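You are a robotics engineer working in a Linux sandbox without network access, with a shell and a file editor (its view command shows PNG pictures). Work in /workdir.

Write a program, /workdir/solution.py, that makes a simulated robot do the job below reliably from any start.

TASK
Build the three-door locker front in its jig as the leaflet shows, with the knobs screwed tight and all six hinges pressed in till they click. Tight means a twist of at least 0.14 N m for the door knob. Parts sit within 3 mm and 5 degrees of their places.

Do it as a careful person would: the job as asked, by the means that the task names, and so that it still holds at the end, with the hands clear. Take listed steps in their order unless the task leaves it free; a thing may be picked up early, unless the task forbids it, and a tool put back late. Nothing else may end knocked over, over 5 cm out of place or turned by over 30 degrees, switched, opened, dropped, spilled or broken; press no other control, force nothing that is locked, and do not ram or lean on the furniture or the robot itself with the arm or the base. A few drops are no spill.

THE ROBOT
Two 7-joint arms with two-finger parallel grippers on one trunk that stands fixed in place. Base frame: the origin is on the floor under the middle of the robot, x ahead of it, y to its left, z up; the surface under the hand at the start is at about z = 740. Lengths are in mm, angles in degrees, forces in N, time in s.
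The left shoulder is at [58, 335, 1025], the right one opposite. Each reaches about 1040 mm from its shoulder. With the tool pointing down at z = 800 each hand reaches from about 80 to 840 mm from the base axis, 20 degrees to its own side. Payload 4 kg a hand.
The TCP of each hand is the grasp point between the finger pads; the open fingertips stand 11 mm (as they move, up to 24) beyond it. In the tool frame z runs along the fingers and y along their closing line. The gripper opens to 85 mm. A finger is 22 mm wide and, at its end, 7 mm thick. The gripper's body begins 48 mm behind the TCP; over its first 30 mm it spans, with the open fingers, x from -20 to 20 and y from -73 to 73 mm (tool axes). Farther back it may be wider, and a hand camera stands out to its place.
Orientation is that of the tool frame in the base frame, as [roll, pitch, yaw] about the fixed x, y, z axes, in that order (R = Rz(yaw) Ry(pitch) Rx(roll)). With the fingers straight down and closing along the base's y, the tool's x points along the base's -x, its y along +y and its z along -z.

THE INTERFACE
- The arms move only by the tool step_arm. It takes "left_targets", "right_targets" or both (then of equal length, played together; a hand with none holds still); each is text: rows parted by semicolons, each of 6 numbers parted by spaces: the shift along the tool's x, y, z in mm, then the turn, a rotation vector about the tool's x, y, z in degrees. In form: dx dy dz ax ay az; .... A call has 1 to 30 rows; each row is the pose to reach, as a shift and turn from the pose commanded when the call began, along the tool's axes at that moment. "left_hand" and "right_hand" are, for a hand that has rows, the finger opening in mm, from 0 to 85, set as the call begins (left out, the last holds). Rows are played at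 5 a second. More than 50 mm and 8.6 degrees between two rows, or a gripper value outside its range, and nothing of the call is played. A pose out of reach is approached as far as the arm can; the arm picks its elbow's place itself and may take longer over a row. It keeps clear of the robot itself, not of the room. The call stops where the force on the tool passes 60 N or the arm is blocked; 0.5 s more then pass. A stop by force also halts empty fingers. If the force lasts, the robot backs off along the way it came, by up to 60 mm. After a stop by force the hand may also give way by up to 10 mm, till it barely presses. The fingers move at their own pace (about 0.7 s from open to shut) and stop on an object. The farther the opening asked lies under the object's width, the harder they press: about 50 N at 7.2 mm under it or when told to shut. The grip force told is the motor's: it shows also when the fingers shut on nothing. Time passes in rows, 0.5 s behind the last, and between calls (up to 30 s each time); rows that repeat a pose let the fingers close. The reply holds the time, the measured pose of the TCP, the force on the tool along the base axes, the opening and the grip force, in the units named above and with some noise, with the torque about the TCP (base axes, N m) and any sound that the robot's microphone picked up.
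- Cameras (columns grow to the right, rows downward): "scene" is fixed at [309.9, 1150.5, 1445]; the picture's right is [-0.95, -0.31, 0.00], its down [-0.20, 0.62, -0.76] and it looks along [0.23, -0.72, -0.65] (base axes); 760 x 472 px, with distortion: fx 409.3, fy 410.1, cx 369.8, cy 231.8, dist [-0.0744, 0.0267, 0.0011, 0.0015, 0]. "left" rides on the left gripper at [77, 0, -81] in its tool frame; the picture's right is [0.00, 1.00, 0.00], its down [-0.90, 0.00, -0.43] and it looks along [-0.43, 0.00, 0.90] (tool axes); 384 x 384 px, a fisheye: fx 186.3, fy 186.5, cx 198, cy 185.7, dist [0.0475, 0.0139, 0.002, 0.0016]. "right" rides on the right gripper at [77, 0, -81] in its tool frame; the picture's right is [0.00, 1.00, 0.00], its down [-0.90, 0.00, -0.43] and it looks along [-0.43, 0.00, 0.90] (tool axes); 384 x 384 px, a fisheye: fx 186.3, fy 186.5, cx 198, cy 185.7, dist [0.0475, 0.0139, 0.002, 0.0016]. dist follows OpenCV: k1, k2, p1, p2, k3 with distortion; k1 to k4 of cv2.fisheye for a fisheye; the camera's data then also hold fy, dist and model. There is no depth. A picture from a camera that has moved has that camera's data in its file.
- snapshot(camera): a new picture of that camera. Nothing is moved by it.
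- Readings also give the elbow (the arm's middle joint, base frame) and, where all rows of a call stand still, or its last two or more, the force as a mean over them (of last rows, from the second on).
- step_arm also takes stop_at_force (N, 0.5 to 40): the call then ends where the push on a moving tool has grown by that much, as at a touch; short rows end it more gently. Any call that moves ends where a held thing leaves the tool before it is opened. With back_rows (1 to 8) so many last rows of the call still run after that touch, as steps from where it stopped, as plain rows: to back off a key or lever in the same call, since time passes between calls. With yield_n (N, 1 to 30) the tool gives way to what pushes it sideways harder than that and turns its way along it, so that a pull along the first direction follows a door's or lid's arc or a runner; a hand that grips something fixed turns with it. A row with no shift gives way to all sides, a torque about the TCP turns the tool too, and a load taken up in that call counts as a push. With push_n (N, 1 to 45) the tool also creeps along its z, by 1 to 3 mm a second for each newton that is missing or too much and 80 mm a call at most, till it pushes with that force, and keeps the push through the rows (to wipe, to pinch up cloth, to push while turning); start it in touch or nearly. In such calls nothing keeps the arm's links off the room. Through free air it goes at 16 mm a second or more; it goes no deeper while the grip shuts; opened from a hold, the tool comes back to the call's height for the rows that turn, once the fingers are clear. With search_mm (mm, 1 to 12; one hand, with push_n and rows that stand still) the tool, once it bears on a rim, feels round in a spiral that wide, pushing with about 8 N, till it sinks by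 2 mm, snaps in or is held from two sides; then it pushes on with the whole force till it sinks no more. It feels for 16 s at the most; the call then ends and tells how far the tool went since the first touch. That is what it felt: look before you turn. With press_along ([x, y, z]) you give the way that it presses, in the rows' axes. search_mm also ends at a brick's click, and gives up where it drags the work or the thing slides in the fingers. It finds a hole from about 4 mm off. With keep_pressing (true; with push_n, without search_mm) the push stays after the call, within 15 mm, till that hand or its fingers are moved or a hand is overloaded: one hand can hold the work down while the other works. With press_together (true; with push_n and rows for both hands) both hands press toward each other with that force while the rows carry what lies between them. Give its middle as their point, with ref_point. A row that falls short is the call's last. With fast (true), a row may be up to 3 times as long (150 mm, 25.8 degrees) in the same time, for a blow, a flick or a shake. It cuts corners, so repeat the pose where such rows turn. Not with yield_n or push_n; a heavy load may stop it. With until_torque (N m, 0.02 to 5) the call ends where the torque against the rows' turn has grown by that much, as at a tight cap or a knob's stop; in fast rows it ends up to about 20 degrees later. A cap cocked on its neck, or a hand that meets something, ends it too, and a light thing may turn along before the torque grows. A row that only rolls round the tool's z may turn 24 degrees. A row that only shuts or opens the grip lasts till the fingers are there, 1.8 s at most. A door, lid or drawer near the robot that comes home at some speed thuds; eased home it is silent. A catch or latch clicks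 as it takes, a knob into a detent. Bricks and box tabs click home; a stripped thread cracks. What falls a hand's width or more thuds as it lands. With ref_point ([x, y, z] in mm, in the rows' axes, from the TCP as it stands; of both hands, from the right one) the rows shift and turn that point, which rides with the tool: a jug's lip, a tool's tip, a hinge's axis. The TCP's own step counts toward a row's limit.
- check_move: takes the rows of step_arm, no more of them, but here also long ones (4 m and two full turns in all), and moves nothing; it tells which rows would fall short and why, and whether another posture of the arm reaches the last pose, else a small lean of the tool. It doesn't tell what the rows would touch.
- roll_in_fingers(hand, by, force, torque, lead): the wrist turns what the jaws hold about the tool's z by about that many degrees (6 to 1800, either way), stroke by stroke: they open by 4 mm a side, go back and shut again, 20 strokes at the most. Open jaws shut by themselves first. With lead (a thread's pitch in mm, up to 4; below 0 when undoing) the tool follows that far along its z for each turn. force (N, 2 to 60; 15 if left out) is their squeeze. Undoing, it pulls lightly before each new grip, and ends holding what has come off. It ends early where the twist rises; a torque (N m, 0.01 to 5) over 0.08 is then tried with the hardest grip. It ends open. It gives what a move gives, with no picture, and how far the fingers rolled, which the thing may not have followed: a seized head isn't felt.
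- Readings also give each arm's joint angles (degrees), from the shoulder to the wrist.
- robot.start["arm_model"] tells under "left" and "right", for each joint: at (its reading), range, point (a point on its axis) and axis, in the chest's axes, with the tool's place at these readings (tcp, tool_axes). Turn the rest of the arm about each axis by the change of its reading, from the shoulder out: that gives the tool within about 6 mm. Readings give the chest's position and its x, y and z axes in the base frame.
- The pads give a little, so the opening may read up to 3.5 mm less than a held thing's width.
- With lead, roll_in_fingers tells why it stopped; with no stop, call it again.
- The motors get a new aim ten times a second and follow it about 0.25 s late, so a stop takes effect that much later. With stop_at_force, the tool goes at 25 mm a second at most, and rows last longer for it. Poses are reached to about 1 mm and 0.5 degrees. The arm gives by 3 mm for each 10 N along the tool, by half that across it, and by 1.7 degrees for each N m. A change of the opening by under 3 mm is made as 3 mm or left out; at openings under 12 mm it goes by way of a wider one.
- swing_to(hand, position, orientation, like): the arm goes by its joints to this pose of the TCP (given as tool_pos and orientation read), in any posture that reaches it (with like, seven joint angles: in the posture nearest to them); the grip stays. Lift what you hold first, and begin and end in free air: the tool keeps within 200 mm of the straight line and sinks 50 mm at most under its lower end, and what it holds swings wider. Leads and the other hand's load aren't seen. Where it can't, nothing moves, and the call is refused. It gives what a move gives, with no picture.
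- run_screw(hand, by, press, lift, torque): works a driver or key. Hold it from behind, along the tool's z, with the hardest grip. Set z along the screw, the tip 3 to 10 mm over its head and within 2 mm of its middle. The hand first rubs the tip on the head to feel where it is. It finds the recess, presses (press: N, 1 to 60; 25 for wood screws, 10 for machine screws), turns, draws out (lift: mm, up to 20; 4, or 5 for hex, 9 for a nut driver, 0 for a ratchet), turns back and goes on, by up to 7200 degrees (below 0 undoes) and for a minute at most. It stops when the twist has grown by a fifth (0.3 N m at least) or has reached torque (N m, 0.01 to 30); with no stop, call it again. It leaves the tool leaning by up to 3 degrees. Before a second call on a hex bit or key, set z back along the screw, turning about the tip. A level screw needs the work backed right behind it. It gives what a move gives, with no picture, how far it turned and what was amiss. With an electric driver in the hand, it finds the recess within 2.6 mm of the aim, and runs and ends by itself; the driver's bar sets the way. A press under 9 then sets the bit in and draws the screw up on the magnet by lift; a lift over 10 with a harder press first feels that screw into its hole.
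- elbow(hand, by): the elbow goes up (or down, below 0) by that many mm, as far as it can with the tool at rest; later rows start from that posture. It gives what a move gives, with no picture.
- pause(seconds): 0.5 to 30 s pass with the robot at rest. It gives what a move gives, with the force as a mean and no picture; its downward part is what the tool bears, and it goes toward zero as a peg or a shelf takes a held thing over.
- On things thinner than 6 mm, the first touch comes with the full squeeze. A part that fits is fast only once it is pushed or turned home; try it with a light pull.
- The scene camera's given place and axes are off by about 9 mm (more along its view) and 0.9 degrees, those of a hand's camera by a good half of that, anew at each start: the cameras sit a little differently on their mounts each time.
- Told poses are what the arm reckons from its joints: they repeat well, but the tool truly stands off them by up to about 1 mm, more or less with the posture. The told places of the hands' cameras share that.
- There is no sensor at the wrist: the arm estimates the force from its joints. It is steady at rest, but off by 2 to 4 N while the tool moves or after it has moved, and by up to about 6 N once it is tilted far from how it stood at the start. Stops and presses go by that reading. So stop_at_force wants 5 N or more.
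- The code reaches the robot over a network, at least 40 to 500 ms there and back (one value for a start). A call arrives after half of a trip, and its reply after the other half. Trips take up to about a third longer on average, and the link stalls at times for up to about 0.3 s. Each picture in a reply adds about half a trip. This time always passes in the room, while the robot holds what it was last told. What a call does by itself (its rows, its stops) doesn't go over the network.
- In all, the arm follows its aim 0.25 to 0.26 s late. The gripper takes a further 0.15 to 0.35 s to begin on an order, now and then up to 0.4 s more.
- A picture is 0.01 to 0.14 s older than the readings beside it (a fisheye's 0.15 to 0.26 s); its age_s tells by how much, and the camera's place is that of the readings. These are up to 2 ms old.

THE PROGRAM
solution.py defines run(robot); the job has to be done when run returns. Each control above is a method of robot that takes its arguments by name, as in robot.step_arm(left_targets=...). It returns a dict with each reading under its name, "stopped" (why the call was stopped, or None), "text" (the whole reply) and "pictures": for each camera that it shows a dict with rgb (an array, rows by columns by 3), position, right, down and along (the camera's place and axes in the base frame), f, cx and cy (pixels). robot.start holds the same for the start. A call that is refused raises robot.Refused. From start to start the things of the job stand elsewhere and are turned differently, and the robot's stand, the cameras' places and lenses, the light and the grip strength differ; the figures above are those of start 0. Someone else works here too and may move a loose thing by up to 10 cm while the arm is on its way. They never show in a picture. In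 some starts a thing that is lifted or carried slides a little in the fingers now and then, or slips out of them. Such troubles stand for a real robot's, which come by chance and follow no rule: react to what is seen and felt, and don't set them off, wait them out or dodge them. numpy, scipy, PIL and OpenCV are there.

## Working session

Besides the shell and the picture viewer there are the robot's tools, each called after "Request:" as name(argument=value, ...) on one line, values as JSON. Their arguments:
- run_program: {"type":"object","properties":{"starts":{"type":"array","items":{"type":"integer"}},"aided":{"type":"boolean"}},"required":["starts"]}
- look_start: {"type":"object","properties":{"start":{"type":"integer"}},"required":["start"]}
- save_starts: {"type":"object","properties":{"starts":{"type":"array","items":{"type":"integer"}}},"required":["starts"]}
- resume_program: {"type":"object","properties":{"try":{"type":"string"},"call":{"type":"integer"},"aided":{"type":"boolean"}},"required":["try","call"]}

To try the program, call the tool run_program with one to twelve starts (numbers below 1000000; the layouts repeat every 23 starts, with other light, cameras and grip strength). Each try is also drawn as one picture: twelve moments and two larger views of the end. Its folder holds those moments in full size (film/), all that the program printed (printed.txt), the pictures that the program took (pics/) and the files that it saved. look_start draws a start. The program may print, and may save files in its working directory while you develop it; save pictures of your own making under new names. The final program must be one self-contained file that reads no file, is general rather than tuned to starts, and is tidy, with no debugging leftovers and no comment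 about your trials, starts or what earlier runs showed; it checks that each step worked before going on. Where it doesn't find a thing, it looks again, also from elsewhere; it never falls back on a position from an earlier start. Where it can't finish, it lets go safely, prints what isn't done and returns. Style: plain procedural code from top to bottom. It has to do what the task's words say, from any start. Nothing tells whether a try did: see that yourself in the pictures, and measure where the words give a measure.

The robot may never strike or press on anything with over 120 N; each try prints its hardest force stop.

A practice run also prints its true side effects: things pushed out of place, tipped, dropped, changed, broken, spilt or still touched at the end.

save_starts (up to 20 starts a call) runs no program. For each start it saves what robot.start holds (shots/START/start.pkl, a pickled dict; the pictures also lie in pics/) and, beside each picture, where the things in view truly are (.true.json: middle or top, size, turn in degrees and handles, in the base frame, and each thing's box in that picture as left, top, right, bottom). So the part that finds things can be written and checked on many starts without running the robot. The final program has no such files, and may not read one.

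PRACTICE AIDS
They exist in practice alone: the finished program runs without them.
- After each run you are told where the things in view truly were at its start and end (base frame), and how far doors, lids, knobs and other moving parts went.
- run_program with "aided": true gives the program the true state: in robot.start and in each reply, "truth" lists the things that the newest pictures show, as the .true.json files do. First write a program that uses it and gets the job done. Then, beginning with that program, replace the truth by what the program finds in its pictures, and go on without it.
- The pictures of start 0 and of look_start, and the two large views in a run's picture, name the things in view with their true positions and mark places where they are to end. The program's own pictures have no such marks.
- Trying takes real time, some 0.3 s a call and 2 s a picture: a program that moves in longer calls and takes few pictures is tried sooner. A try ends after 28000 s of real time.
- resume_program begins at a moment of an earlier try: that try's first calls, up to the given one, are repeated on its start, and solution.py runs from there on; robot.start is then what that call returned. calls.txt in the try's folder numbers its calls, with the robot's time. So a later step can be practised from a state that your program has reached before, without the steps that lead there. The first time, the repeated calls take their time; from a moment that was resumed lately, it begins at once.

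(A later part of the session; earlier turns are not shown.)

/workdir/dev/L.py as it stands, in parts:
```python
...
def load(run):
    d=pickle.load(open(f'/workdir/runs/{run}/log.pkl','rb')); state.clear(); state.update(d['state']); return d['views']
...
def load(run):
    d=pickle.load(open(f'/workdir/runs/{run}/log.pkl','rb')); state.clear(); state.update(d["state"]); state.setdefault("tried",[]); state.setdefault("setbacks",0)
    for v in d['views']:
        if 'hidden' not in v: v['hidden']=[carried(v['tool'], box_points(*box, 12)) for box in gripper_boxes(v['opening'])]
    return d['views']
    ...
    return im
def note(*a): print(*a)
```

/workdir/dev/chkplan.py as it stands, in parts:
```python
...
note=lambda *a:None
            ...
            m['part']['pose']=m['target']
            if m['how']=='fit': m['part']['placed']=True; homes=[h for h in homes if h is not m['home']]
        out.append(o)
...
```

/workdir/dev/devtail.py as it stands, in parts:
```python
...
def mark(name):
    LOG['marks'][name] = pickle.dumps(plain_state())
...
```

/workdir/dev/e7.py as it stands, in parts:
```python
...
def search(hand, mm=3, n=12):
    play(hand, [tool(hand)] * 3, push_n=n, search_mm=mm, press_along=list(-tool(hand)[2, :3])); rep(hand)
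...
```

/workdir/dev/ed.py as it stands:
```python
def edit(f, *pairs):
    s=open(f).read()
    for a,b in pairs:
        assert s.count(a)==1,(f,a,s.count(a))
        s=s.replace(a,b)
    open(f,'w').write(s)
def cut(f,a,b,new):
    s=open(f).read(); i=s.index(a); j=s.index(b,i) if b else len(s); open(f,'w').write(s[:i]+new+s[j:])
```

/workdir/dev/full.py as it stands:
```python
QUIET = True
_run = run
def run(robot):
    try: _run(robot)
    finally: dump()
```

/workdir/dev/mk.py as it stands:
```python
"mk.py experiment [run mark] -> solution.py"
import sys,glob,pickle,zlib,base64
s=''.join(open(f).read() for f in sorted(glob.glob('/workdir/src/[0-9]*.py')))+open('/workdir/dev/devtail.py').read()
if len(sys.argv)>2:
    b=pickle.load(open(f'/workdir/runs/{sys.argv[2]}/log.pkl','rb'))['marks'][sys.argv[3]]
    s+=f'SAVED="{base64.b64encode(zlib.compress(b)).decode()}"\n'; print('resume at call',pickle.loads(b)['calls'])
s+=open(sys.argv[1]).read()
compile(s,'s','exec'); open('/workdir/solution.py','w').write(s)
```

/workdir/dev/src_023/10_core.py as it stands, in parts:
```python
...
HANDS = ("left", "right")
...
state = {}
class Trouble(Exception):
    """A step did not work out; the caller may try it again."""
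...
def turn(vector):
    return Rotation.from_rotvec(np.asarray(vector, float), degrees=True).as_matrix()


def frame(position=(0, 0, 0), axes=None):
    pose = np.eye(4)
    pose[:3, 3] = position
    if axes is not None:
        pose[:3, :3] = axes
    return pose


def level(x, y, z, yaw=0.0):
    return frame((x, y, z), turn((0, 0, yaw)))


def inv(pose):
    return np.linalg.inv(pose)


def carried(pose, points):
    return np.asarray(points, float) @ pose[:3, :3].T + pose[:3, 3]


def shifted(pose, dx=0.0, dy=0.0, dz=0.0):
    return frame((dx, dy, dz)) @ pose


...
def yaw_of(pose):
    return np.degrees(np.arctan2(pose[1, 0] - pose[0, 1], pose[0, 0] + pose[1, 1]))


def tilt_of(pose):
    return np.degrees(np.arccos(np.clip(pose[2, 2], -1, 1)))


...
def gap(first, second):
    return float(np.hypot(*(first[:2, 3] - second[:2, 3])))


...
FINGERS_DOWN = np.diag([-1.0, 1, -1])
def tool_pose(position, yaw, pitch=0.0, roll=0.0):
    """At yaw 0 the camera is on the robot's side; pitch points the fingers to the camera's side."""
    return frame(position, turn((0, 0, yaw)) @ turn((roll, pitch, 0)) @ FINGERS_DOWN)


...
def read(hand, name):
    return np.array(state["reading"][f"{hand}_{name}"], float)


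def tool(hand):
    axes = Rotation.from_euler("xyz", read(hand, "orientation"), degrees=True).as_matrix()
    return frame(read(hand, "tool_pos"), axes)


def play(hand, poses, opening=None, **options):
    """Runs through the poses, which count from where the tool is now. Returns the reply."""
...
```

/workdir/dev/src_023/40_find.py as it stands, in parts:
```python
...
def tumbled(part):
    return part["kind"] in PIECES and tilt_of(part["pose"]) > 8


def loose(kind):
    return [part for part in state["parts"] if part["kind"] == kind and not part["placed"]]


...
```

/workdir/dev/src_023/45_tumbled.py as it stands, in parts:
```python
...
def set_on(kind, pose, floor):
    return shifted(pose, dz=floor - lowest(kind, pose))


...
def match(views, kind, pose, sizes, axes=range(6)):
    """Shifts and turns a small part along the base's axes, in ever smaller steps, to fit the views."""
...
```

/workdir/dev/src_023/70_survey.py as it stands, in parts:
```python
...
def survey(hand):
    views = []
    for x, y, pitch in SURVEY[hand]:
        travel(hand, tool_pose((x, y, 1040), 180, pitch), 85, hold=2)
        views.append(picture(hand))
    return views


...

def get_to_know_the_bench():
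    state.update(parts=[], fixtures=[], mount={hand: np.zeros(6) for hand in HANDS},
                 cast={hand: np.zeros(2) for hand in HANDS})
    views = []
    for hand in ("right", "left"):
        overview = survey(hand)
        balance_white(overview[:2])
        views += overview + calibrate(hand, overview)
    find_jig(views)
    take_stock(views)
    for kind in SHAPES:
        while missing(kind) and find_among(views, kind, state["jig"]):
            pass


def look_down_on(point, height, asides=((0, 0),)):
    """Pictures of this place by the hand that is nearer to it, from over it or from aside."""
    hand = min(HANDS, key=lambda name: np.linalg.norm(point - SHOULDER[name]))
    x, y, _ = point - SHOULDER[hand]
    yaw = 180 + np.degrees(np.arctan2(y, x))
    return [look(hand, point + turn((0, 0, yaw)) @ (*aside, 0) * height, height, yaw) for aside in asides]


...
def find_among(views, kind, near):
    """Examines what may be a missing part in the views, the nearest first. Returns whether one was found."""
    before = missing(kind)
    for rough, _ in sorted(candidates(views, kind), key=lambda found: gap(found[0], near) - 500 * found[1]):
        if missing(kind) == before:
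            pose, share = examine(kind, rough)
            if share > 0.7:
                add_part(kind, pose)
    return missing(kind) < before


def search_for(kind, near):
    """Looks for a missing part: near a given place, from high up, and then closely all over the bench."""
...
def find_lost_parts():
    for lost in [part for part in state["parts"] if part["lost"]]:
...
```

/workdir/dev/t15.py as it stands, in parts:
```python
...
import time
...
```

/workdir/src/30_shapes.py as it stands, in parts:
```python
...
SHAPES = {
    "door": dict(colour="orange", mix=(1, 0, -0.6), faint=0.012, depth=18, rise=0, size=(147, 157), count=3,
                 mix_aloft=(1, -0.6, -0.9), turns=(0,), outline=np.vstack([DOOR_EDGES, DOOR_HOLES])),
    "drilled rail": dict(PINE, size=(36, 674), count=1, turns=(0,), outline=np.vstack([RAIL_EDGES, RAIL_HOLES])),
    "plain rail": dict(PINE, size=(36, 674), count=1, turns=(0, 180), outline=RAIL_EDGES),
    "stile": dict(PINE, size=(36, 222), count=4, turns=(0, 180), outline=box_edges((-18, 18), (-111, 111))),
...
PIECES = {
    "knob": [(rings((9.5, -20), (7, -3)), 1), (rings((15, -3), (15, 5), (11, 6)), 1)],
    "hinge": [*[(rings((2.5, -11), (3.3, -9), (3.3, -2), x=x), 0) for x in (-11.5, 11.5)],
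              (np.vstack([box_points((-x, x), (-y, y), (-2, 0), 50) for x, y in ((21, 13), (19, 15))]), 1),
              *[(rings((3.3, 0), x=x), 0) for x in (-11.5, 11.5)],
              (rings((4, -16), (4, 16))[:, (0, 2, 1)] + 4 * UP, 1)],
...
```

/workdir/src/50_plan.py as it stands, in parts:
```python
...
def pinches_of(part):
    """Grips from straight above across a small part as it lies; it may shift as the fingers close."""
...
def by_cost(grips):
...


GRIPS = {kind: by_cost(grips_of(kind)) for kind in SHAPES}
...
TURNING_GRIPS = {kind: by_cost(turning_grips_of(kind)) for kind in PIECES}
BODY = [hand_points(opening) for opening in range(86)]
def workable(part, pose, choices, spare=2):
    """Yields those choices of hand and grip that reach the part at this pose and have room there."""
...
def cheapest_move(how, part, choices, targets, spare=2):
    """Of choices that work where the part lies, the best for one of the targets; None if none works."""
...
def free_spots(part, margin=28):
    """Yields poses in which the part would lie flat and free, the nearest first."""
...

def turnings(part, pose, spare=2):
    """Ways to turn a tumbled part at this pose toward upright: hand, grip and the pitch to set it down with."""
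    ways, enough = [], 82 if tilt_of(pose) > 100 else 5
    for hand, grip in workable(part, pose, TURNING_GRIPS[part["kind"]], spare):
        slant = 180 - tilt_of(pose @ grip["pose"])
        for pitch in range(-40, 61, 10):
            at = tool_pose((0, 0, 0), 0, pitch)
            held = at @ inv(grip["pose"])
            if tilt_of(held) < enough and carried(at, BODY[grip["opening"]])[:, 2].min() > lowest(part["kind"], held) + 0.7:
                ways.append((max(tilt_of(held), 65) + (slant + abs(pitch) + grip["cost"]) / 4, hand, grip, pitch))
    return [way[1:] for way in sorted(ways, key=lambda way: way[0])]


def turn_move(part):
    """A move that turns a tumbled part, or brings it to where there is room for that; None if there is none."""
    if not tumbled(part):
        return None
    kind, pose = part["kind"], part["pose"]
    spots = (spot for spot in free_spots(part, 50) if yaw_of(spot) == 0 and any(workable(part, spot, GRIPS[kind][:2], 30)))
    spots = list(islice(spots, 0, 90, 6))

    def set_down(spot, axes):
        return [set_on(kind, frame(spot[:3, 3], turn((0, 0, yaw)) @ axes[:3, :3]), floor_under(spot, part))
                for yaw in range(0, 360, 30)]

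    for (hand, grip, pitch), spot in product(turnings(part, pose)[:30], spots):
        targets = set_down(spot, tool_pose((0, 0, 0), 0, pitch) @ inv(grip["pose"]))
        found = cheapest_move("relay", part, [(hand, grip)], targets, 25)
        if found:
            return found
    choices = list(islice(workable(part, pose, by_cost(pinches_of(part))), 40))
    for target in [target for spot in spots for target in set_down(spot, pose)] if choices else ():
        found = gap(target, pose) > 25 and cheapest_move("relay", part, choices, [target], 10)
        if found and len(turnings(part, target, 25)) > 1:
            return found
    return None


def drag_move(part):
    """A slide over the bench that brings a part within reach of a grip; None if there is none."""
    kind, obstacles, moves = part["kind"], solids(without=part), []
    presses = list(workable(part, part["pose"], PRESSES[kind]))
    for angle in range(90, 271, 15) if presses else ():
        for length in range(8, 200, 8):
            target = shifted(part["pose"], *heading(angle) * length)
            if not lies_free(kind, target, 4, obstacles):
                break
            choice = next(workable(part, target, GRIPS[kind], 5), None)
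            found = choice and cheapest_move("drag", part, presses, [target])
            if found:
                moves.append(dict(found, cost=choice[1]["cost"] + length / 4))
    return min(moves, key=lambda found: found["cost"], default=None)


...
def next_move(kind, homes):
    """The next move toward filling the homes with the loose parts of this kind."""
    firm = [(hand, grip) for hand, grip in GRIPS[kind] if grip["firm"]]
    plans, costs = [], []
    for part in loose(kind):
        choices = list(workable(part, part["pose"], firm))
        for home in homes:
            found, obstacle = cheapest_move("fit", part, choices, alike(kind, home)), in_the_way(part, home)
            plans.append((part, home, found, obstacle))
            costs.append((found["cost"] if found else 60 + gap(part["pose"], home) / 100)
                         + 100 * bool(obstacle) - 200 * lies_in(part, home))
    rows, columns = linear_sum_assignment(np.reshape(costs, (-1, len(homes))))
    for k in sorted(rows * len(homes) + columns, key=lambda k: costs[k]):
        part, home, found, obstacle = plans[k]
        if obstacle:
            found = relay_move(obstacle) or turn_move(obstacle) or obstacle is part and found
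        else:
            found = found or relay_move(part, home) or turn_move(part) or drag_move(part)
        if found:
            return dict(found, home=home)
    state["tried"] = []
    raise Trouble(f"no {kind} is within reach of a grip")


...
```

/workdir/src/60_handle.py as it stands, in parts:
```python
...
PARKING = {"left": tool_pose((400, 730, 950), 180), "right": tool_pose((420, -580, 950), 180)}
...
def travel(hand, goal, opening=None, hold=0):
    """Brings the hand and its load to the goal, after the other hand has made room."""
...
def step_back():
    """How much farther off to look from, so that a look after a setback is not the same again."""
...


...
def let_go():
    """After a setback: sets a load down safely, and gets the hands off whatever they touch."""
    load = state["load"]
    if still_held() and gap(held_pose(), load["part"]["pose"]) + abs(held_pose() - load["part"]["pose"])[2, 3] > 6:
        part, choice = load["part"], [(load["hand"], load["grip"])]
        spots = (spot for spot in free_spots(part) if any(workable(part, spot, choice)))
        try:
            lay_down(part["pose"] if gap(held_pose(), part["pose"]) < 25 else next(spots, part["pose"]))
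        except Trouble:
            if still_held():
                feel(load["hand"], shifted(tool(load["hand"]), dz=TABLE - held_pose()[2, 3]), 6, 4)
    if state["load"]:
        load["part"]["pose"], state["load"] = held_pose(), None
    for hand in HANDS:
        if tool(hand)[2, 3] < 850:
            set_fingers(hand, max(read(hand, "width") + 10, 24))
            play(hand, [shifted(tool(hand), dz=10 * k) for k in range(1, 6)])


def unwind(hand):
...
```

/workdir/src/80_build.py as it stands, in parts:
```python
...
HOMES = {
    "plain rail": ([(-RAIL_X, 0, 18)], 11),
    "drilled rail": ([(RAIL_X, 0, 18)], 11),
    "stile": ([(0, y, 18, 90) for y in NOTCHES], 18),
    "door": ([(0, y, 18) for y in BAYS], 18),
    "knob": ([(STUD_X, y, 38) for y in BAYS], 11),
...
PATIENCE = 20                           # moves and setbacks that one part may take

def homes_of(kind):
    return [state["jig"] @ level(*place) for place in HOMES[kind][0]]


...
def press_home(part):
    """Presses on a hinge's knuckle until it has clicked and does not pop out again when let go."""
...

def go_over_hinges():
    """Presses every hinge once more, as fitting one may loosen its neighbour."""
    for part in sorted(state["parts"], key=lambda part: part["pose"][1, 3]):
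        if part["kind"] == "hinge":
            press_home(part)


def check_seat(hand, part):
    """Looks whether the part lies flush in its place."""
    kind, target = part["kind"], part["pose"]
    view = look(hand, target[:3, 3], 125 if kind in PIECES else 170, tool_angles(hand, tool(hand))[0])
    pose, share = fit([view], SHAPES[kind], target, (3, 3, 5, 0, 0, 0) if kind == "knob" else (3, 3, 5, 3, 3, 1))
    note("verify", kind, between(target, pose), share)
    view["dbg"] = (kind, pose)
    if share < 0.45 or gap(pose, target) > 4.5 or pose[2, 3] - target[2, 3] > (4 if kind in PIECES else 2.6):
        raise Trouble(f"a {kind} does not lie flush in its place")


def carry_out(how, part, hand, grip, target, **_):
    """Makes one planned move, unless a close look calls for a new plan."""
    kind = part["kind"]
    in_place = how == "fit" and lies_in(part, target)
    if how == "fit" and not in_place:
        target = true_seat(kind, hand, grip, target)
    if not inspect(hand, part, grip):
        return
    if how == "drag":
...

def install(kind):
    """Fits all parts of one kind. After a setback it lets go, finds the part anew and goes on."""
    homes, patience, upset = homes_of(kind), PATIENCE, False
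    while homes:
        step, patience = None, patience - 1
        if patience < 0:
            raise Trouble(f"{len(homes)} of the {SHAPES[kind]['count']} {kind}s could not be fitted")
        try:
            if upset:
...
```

```bash
cd /workdir/src && cat > /tmp/p.py <<'EOF'
exec(open('/workdir/dev/ed.py').read())
cut('50_plan.py','def turnings','def drag_move','''def turnings(part, pose, spare=2):
    """Ways to turn a tumbled part at this pose toward upright: hand, grip and its pose over the floor at the end."""
    kind, ways, enough = part["kind"], [], 82 if tilt_of(pose) > 100 else 5
    for hand, grip in workable(part, pose, TURNING_GRIPS[kind], spare):
        slant = 180 - tilt_of(pose @ grip["pose"])
        for pitch in range(-40, 61, 10):
            held = tool_pose((0, 0, 0), 0, pitch) @ inv(grip["pose"])
            if tilt_of(held) < enough:
                held = set_on(kind, frame(axes=held[:3, :3]), 0)
                short = max(1 - carried(held @ grip["pose"], BODY[grip["opening"]])[:, 2].min(), 0)
                cost = max(tilt_of(held), 65) + 3 * short + (slant + abs(pitch) + grip["cost"]) / 4
                ways += [(cost, hand, grip, shifted(held, dz=short))] * bool(short < 4)
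    return [way[1:] for way in sorted(ways, key=lambda way: way[0])]


def turn_move(part):
    """A move that turns a tumbled part, or brings it to where there is room for that; None if there is none."""
    if not tumbled(part):
        return None
    kind, pose = part["kind"], part["pose"]
    spots = (spot for spot in free_spots(part, 40) if yaw_of(spot) == 0 and any(workable(part, spot, GRIPS[kind][:12], 30)))
    floors = [shifted(spot, dz=-SHAPES[kind]["depth"]) for spot in islice(spots, 0, 75, 5)]
    places = [[floor @ level(0, 0, 0, yaw) for yaw in range(0, 360, 30)] for floor in floors]
    for (hand, grip, held), turns in product(turnings(part, pose)[:30], places):
        found = cheapest_move("relay", part, [(hand, grip)], [place @ held for place in turns], 25)
        if found:
            return found
    choices = list(islice(workable(part, pose, by_cost(pinches_of(part))), 40))
    for place in sum(places, []) if choices else ():
        target = place @ set_on(kind, frame(axes=pose[:3, :3]), 0)
        found = gap(target, pose) > 25 and cheapest_move("relay", part, choices, [target], 10)
        if found and turnings(part, target, 25):
            return found
    return None


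''')
EOF
python3 /tmp/p.py; cd ..; python3 dev/t15.py; (timeout 520 python3 dev/t16.py 023_start22 knob 3 60 > /tmp/a.txt & timeout 520 python3 dev/t16.py 023_start14 hinge 2 80 > /tmp/b.txt; wait; wc -l /tmp/a.txt /tmp/b.txt; cat /tmp/a.txt /tmp/b.txt | grep -E "FAIL|LOOP|[0-9][0-9]s|r.* r.* r")
```

```text
3 59.99999999999999 6 6 [('left', array([330., -40.,   0.]), array([[ 0.  ,  0.17, -0.98,  0.  ],
       [-1.  ,  0.  , -0.  ,  0.  ],
       [ 0.  ,  0.98,  0.17, 15.75],
       [ 0.  ,  0.  ,  0.  ,  1.  ]])), ('left', array([150., -40.,  -0.]), array([[-0.  , -0.17, -0.98,  0.  ],
       [ 1.  , -0.  , -0.  ,  0.  ],
       [-0.  , -0.98,  0.17, 15.75],
       [ 0.  ,  0.  ,  0.  ,  1.  ]])), ('left', array([330., -40.,   0.]), array([[ 0.  ,  0.17, -0.98,  0.  ],
       [-1.  ,  0.  , -0.  ,  0.  ],
       [ 0.  ,  0.98,  0.17, 16.31],
       [ 0.  ,  0.  ,  0.  ,  1.  ]]))]
   35.5 [472.51 861.97 755.75] -90.00000000000003 80.00000000000001 0
8 -120.00000000000001 6 6 [('left', array([150., -40.,   0.]), array([[ 0.  ,  0.17, -0.98,  0.  ],
       [-1.  ,  0.  , -0.  ,  0.  ],
       [ 0.  ,  0.98,  0.17, 15.75],
       [ 0.  ,  0.  ,  0.  ,  1.  ]])), ('left', array([330., -40.,  -0.]), array([[-0.  , -0.17, -0.98,  0.  ],
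       [ 1.  , -0.  , -0.  ,  0.  ],
       [-0.  , -0.98,  0.17, 15.75],
       [ 0.  ,  0.  ,  0.  ,  1.  ]])), ('left', array([150., -40.,   0.]), array([[ 0.  ,  0.17, -0.98,  0.  ],
       [-1.  ,  0.  , -0.  ,  0.  ],
       [ 0.  ,  0.98,  0.17, 16.31],
       [ 0.  ,  0.  ,  0.  ,  1.  ]]))]
   35.5 [472.51 861.97 755.75] -120.00000000000001 80.00000000000001 5
13 59.99999999999999 6 6 [('left', array([330., -40.,   0.]), array([[ 0.  ,  0.17, -0.98,  0.  ],
       [-1.  ,  0.  , -0.  ,  0.  ],
       [ 0.  ,  0.98,  0.17, 15.75],
       [ 0.  ,  0.  ,  0.  ,  1.  ]])), ('left', array([150., -40.,  -0.]), array([[-0.  , -0.17, -0.98,  0.  ],
       [ 1.  , -0.  , -0.  ,  0.  ],
       [-0.  , -0.98,  0.17, 15.75],
       [ 0.  ,  0.  ,  0.  ,  1.  ]])), ('left', array([330., -40.,   0.]), array([[ 0.  ,  0.17, -0.98,  0.  ],
       [-1.  ,  0.  , -0.  ,  0.  ],
       [ 0.  ,  0.98,  0.17, 16.31],
       [ 0.  ,  0.  ,  0.  ,  1.  ]]))]
   35.5 [472.51 861.97 755.75] -90.00000000000003 80.00000000000001 0
  60 /tmp/a.txt
  80 /tmp/b.txt
 140 total
(0, 180, 0) (150,48,740): rL180 rL80 rL0 fL0 4s
(0, 180, 0) (-60,375,740): rL180 rL80 rL0 fL0 3s
(0, 180, 0) (144,-70,740): rL180 rL80 rL0 fL0 3s
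(88, 0, 0) (150,232,740): rL0 fL0 11s
(88, 0, 0) (-149,-371,740): rR88 rL0 fL0 10s
(88, 0, 0) (125,-182,749): rL0 fL0 10s
(0, 180, 0) (152,-322,740): rR180 rR80 rR0 fR0 5s
(0, 160, 0) (42,335,749): FAIL 3s
```

```bash
cd /workdir && cat > dev/t18.py <<'EOF'
exec(open('/workdir/dev/L.py').read())
import re
for run in ['023_start%d'%s for s in (12,14,15,16,18,19,21,22,40)]+['024_start21']:
    V=load(run); N=open(f'/workdir/runs/{run}/notes.txt').read().split('\n'); state['parts']=[]
    for i,l in enumerate(N):
        if ' inspect knob' in l and ' stud ' in N[i-1] and ' down ' in N[i+2]:
            v=V[int(re.search(r'v(\d+)\]',l)[1])]; pose=v['dbg'][1]
            s=N[i+3] if ' search ' in N[i+3] else N[i+2]; d=np.array(re.search(r'(search|down) \[(.*)\]',s)[2].split(),float)
            m,sc=match([v],'knob',pose,(2,1,.5,.25),(0,1))
            T=v['tool']; loc=lambda p:(T[:3,:3].T@(p[:3,3]-pose[:3,3]))[:2]
            gy=yaw_of(inv(pose)@T@frame(axes=FINGERS_DOWN))
            ref=-(turn((0,0,-gy))@np.r_[d[:2],0])[:2]*(-1,1)
            print(run,v['hand'][0],l.split()[-1],'search' if 'search' in s else 'direct','hole at',ref.round(1),'match',loc(m).round(1),round(sc,2),'cam',(carried(inv(T),pose[:3,3])).round(0))
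EOF
python3 dev/t18.py
```

```text
023_start12 r 0.85 direct hole at [-0.4  0.4] match [ 0.7 -0.4] 0.86 cam [-1. -1. 85.]
023_start12 r 0.82 direct hole at [-0.   0.3] match [0.6 0.4] 0.83 cam [ 2.  1. 82.]
023_start12 l 0.74 direct hole at [-0.1 -0.1] match [ 1.  -0.3] 0.85 cam [ 3. -2. 83.]
023_start14 r 0.85 direct hole at [-0.2  0.4] match [-0.8  0.2] 0.83 cam [ 0.  1. 83.]
023_start14 r 0.72 direct hole at [ 0.2 -0.1] match [-1.1 -0.6] 0.8 cam [-1.  1. 83.]
023_start14 l 0.72 search hole at [-0.7  0.2] match [0.2 0.4] 0.83 cam [-2. -0. 84.]
023_start15 r 0.77 direct hole at [-0.   0.6] match [ 0.4 -0.2] 0.85 cam [-1.  2. 83.]
023_start15 l 0.80 search hole at [-0.   3.3] match [ 0.2 -0.1] 0.86 cam [ 0. -0. 83.]
023_start15 l 0.77 direct hole at [ 0.4 -0.4] match [1.  0.2] 0.85 cam [-1. -0. 84.]
023_start16 r 0.82 search hole at [ 0.5 -1.1] match [-0.2  0.7] 0.86 cam [-3. -0. 83.]
023_start16 l 0.72 direct hole at [-0.2  0. ] match [0. 0.] 0.82 cam [-1.  1. 84.]
023_start16 l 0.80 direct hole at [ 0.4 -0.6] match [1.8 0.1] 0.86 cam [ 2. -2. 85.]
023_start18 r 0.77 direct hole at [0.1 0.6] match [ 0.3 -0.5] 0.86 cam [-0. -0. 82.]
023_start18 l 0.72 search hole at [3.5 0.6] match [ 1.5 -0.3] 0.83 cam [-2.  0. 83.]
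023_start18 l 0.88 direct hole at [-0.   0.2] match [0. 0.] 0.84 cam [ 1. -0. 83.]
023_start19 r 0.82 direct hole at [0.3 0.4] match [ 0.4 -0.2] 0.84 cam [-1.  1. 83.]
023_start19 l 0.74 search hole at [0.6 0.4] match [ 0.4 -0.2] 0.86 cam [-0. -1. 84.]
023_start19 l 0.74 search hole at [1.4 1.3] match [1.8 0.1] 0.86 cam [-0. -0. 83.]
023_start21 r 0.85 direct hole at [-0.1 -0.2] match [2.  0.3] 0.92 cam [-0. -0. 83.]
023_start22 r 0.72 direct hole at [0.1 0.2] match [ 1.1 -0.1] 0.88 cam [-1. -1. 82.]
023_start22 r 0.74 search hole at [2.8 2.8] match [1.5 0. ] 0.86 cam [-2. -1. 83.]
023_start22 l 0.77 search hole at [3.3 1. ] match [0.1 0.2] 0.83 cam [-1. -2. 82.]
023_start40 r 0.80 search hole at [ 2.4 -1.9] match [1.  0.3] 0.84 cam [-4. -2. 83.]
023_start40 l 0.85 direct hole at [ 0.4 -0.3] match [-0.4  0.2] 0.83 cam [ 0.  1. 83.]
023_start40 l 0.85 direct hole at [0.  0.1] match [0.3 0.4] 0.83 cam [ 1. -1. 83.]
024_start21 l 0.82 search hole at [-2. -2.] match [ 0.6 -0.4] 0.84 cam [ 0. -2. 84.]
024_start21 l 0.74 search hole at [-1.4  0.1] match [ 0.7 -0.2] 0.84 cam [-2. -1. 84.]
```

```bash
cd /workdir/src && cat > /tmp/p.py <<'EOF'
exec(open('/workdir/dev/ed.py').read())
edit('50_plan.py',('''            return dict(found, home=home)
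''','''            return found
'''))
edit('70_survey.py',('''            if share > 0.7:
                add_part''','''            if share > (0.64 if kind in PIECES else 0.7):
                add_part'''))
edit('80_build.py',('''def homes_of(kind):
    return [state["jig"] @ level(*place) for place in HOMES[kind][0]]
''','''def empty_homes(kind):
    placed = [part["pose"] for part in state["parts"] if part["kind"] == kind and part["placed"]]
    homes = [state["jig"] @ level(*place) for place in HOMES[kind][0]]
    return [home for home in homes if all(gap(home, pose) > 15 for pose in placed)]
'''))
cut('80_build.py','def go_over_hinges','def check_seat','')
cut('80_build.py','def install(kind)',None,'''def set_back(trouble, parts):
    """Notes a setback, after which these parts have to be found anew."""
    print(f"Setback: {trouble}.")
    note("SETBACK", trouble, traceback.format_exc() * (not isinstance(trouble, Trouble)))
    for part in parts:
        part.update(placed=False, lost=True)
    state.update(setbacks=state["setbacks"] + 1, upset=True)


def install(kind):
    """Fills the empty homes of one kind. After a setback it lets go, finds the part anew and goes on."""
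    patience = PATIENCE
    while empty_homes(kind):
        if patience <= 0:
            raise Trouble(f"{len(empty_homes(kind))} of the {SHAPES[kind]['count']} {kind}s could not be fitted")
        in_doubt, patience = [], patience - 1
        try:
            if state["upset"]:
                let_go()
            find_lost_parts()
            if not loose(kind):
                search_for(kind, state["jig"])
            if not loose(kind):
                patience -= 6
                raise Trouble(f"no loose {kind} is to be seen")
            in_doubt = loose(kind)
            step = next_move(kind, empty_homes(kind))
            note("step", kind, step["how"], step["hand"], step["grip"]["cost"], step["part"]["pose"][:2, 3], step["target"][:2, 3], tilt_of(step["target"]))
            in_doubt = [step["part"]]
            carry_out(step["how"], step["part"], step["hand"], step["grip"], step["target"])
            if step["part"]["placed"]:
                patience = PATIENCE
                state.update(setbacks=0, tried=[])
            mark(f"{kind}{len(empty_homes(kind))}")
        except (Trouble, ValueError) as trouble:
            set_back(trouble, in_doubt)


def go_over_hinges():
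    """Presses every hinge once more, as fitting one may loosen its neighbour."""
    for part in sorted(state["parts"], key=lambda part: part["pose"][1, 3]):
        if part["kind"] == "hinge":
            try:
                press_home(part)
            except Trouble as trouble:
                set_back(trouble, [part])
                install("hinge")


def run(robot):
    state.update(robot=robot, reading=robot.start, load=None, heard="", setbacks=0, tried=[], upset=False)
    to_do = list(HOMES)
    try:
        get_to_know_the_bench()
        mark("known")
        while to_do:
            install(to_do[0])
            if to_do[0] == "hinge":
                go_over_hinges()
            to_do.pop(0)
        print("The locker front is built.")
    except Exception as trouble:
        note("STOPPED", traceback.format_exc())
        print(f"Stopped: {trouble}. Not done: {', '.join(kind + 's' for kind in to_do)}.")
    try:
        let_go()
        for hand in HANDS:
            travel(hand, PARKING[hand])
    except Exception as trouble:
        print(f"The hands are not parked: {trouble}.")
''')
edit('80_build.py',('def carry_out(how, part, hand, grip, target, **_):','def carry_out(how, part, hand, grip, target):'))
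edit('60_handle.py',('''            play(hand, [shifted(tool(hand), dz=10 * k) for k in range(1, 6)])
''','''            play(hand, [shifted(tool(hand), dz=10 * k) for k in range(1, 6)])
    state["upset"] = False
'''))
edit('70_survey.py',('''def get_to_know_the_bench():
''','''def look_around():
'''),('''def look_down_on(''','''def get_to_know_the_bench():
    for last_chance in (False, False, True):
        try:
            return look_around()
        except Trouble as trouble:
            if last_chance:
                raise
            print(f"Setback: {trouble}.")
            state["setbacks"] += 1


def look_down_on('''),
('tool_pose((x, y, 1040), 180, pitch)','tool_pose((x, y, 1040 + step_back()), 180, pitch)'))
EOF
python3 /tmp/p.py; cd ..; sed -i 's/^def note(\*a): print(\*a)/def note(*a): print(*a)\ndef homes_of(kind): return [state["jig"] @ level(*place) for place in HOMES[kind][0]]/' dev/L.py
sed -i "s/homes=\[h for h in homes if h is not m\['home'\]\]/homes=[h for h in homes if gap(h,m['target'])>5]/" dev/chkplan.py
cat > dev/final.py <<'EOF'
"src -> tidy file"
import glob,re,sys
s=''.join(open(f).read() for f in sorted(glob.glob('/workdir/src/[0-9]*.py')))
out=[l for l in s.split('\n') if not re.match(r'\s*(note\(|mark\(|rep\(|views?(\[\d\])?\["dbg"\])',l)]
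s='\n'.join(out); compile(s,'s','exec'); open(sys.argv[1],'w').write(s)
print(len(out),'lines; longest',max(map(len,out)))
EOF
python3 dev/final.py /tmp/final.py; python3 dev/names.py /tmp/final.py | grep -v "unused local"; python3 -m pyflakes /tmp/final.py 2>&1 | head; grep -n "in_doubt\|upset" src/*.py | head -20; (timeout 560 python3 dev/chkplan.py 010_start{0..5} > /tmp/a.txt & timeout 560 python3 dev/chkplan.py 010_start{6..11} > /tmp/b.txt; wait; cat /tmp/a.txt /tmp/b.txt)
```

```text
1694 lines; longest 136
unused ['DOOR_HOLE_X', 'grips_of', 'hand_points', 'presses_of', 'run', 'turning_grips_of']
python3.13: No module named pyflakes
src/60_handle.py:205:    state["upset"] = False
src/80_build.py:187:    state.update(setbacks=state["setbacks"] + 1, upset=True)
src/80_build.py:196:        in_doubt, patience = [], patience - 1
src/80_build.py:198:            if state["upset"]:
src/80_build.py:206:            in_doubt = loose(kind)
src/80_build.py:209:            in_doubt = [step["part"]]
src/80_build.py:216:            set_back(trouble, in_doubt)
src/80_build.py:231:    state.update(robot=robot, reading=robot.start, load=None, heard="", setbacks=0, tried=[], upset=False)
0 plain: L0 | drill: L20 | stile: L0 L8 R16 L16 | door: R0 L0 L0 | knob: R0 R15>k L0 R15>k L0 | hinge: R0 L0 L0 L0 L0 L0 4
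1 plain: R4 | drill: L0 | stile: L0 R4 L8 L20 | door: R0 L0 L0 | knob: R0 R0>k L0 R0>k L0 | hinge: L0 L0 R0 L0 L0 L0 4
2 plain: L0 | drill: L0 | stile: L0 L20 L84>s R0 L43~96 L20>s L0 | door: R0 L0 L0 | knob: R0 R0>k L0 R15>k L0 | hinge: L0 L0 L0 L0 L0 L0 8
3 plain: R0 | drill: L0 | stile: L0 L12 L20 R20 | door: R0 L0 L0 | knob: R0 R0>k L0 R0>k L0 | hinge: R0 L0 L0 L0 L0 L0 4
4 plain: L0 | drill: L0 | stile: L0 R16 L16 R20 | door: L0 R0 L0 | knob: R0 R0 R0>k L0 | hinge: R0 R0 L0 L0 L6 R12 4
5 plain: R0 | drill: L0 | stile: R0 L0 L0 L8 | door: R0 L0 L0 | knob: R0 R0 R0>k L0 | hinge: R0 R0 L0 L0 L0 L0 4
6 plain: L0 | drill: L0 | stile: L0 L4 R20 L8>d L16 | door: L0 L0 L0 | knob: R0 L15>k L0 R15>k L0 | hinge: L0 L0 L0 L0 L0 L0 4
7 plain: L0 | drill: L0 | stile: L20 L25 L18~56 L57>s L0 R35>s R4 | door: R0 L0 L0 | knob: R0 R0>k L0 R0>k L0 | hinge: R0 L0 L0 L0 L0 L0 7
8 plain: R4 | drill: L20 | stile: L0 L15 L16 L26~120 L8 | door: R0 L0 L0 | knob: R0 R0>k L0 R0>k L0 | hinge: L0 L0 R0 L0 L0 FAIL1 5
9 plain: R0 | drill: FAIL1 | stile: L0 L0 L4 R4 | door: R0 L0 L0 | knob: R0 R0 R0>k L0 | hinge: R0 L0 L0 L0 L0 L0 4
10 plain: L0 | drill: L20 | stile: L16 L20 L20>s L0 R26~120 L24>s L0 | door: R0 L0 L0 | knob: L0 R0 L15>k L0 | hinge: L0 L0 L0 L0 L0 L0 7
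11 plain: L0 | drill: L0 | stile: L0 R20 L37>s R0 L0>d L57>s L8 | door: L0 L0 R0 | knob: R0 R0>k L0 R15>k L0 | hinge: R0 L0 L0 L0 L0 L0 7
```

```bash
cd /workdir && python3 dev/mk.py dev/full.py && rm -rf dev/src_026 && cp -r src dev/src_026
```

```text
(no output)
```

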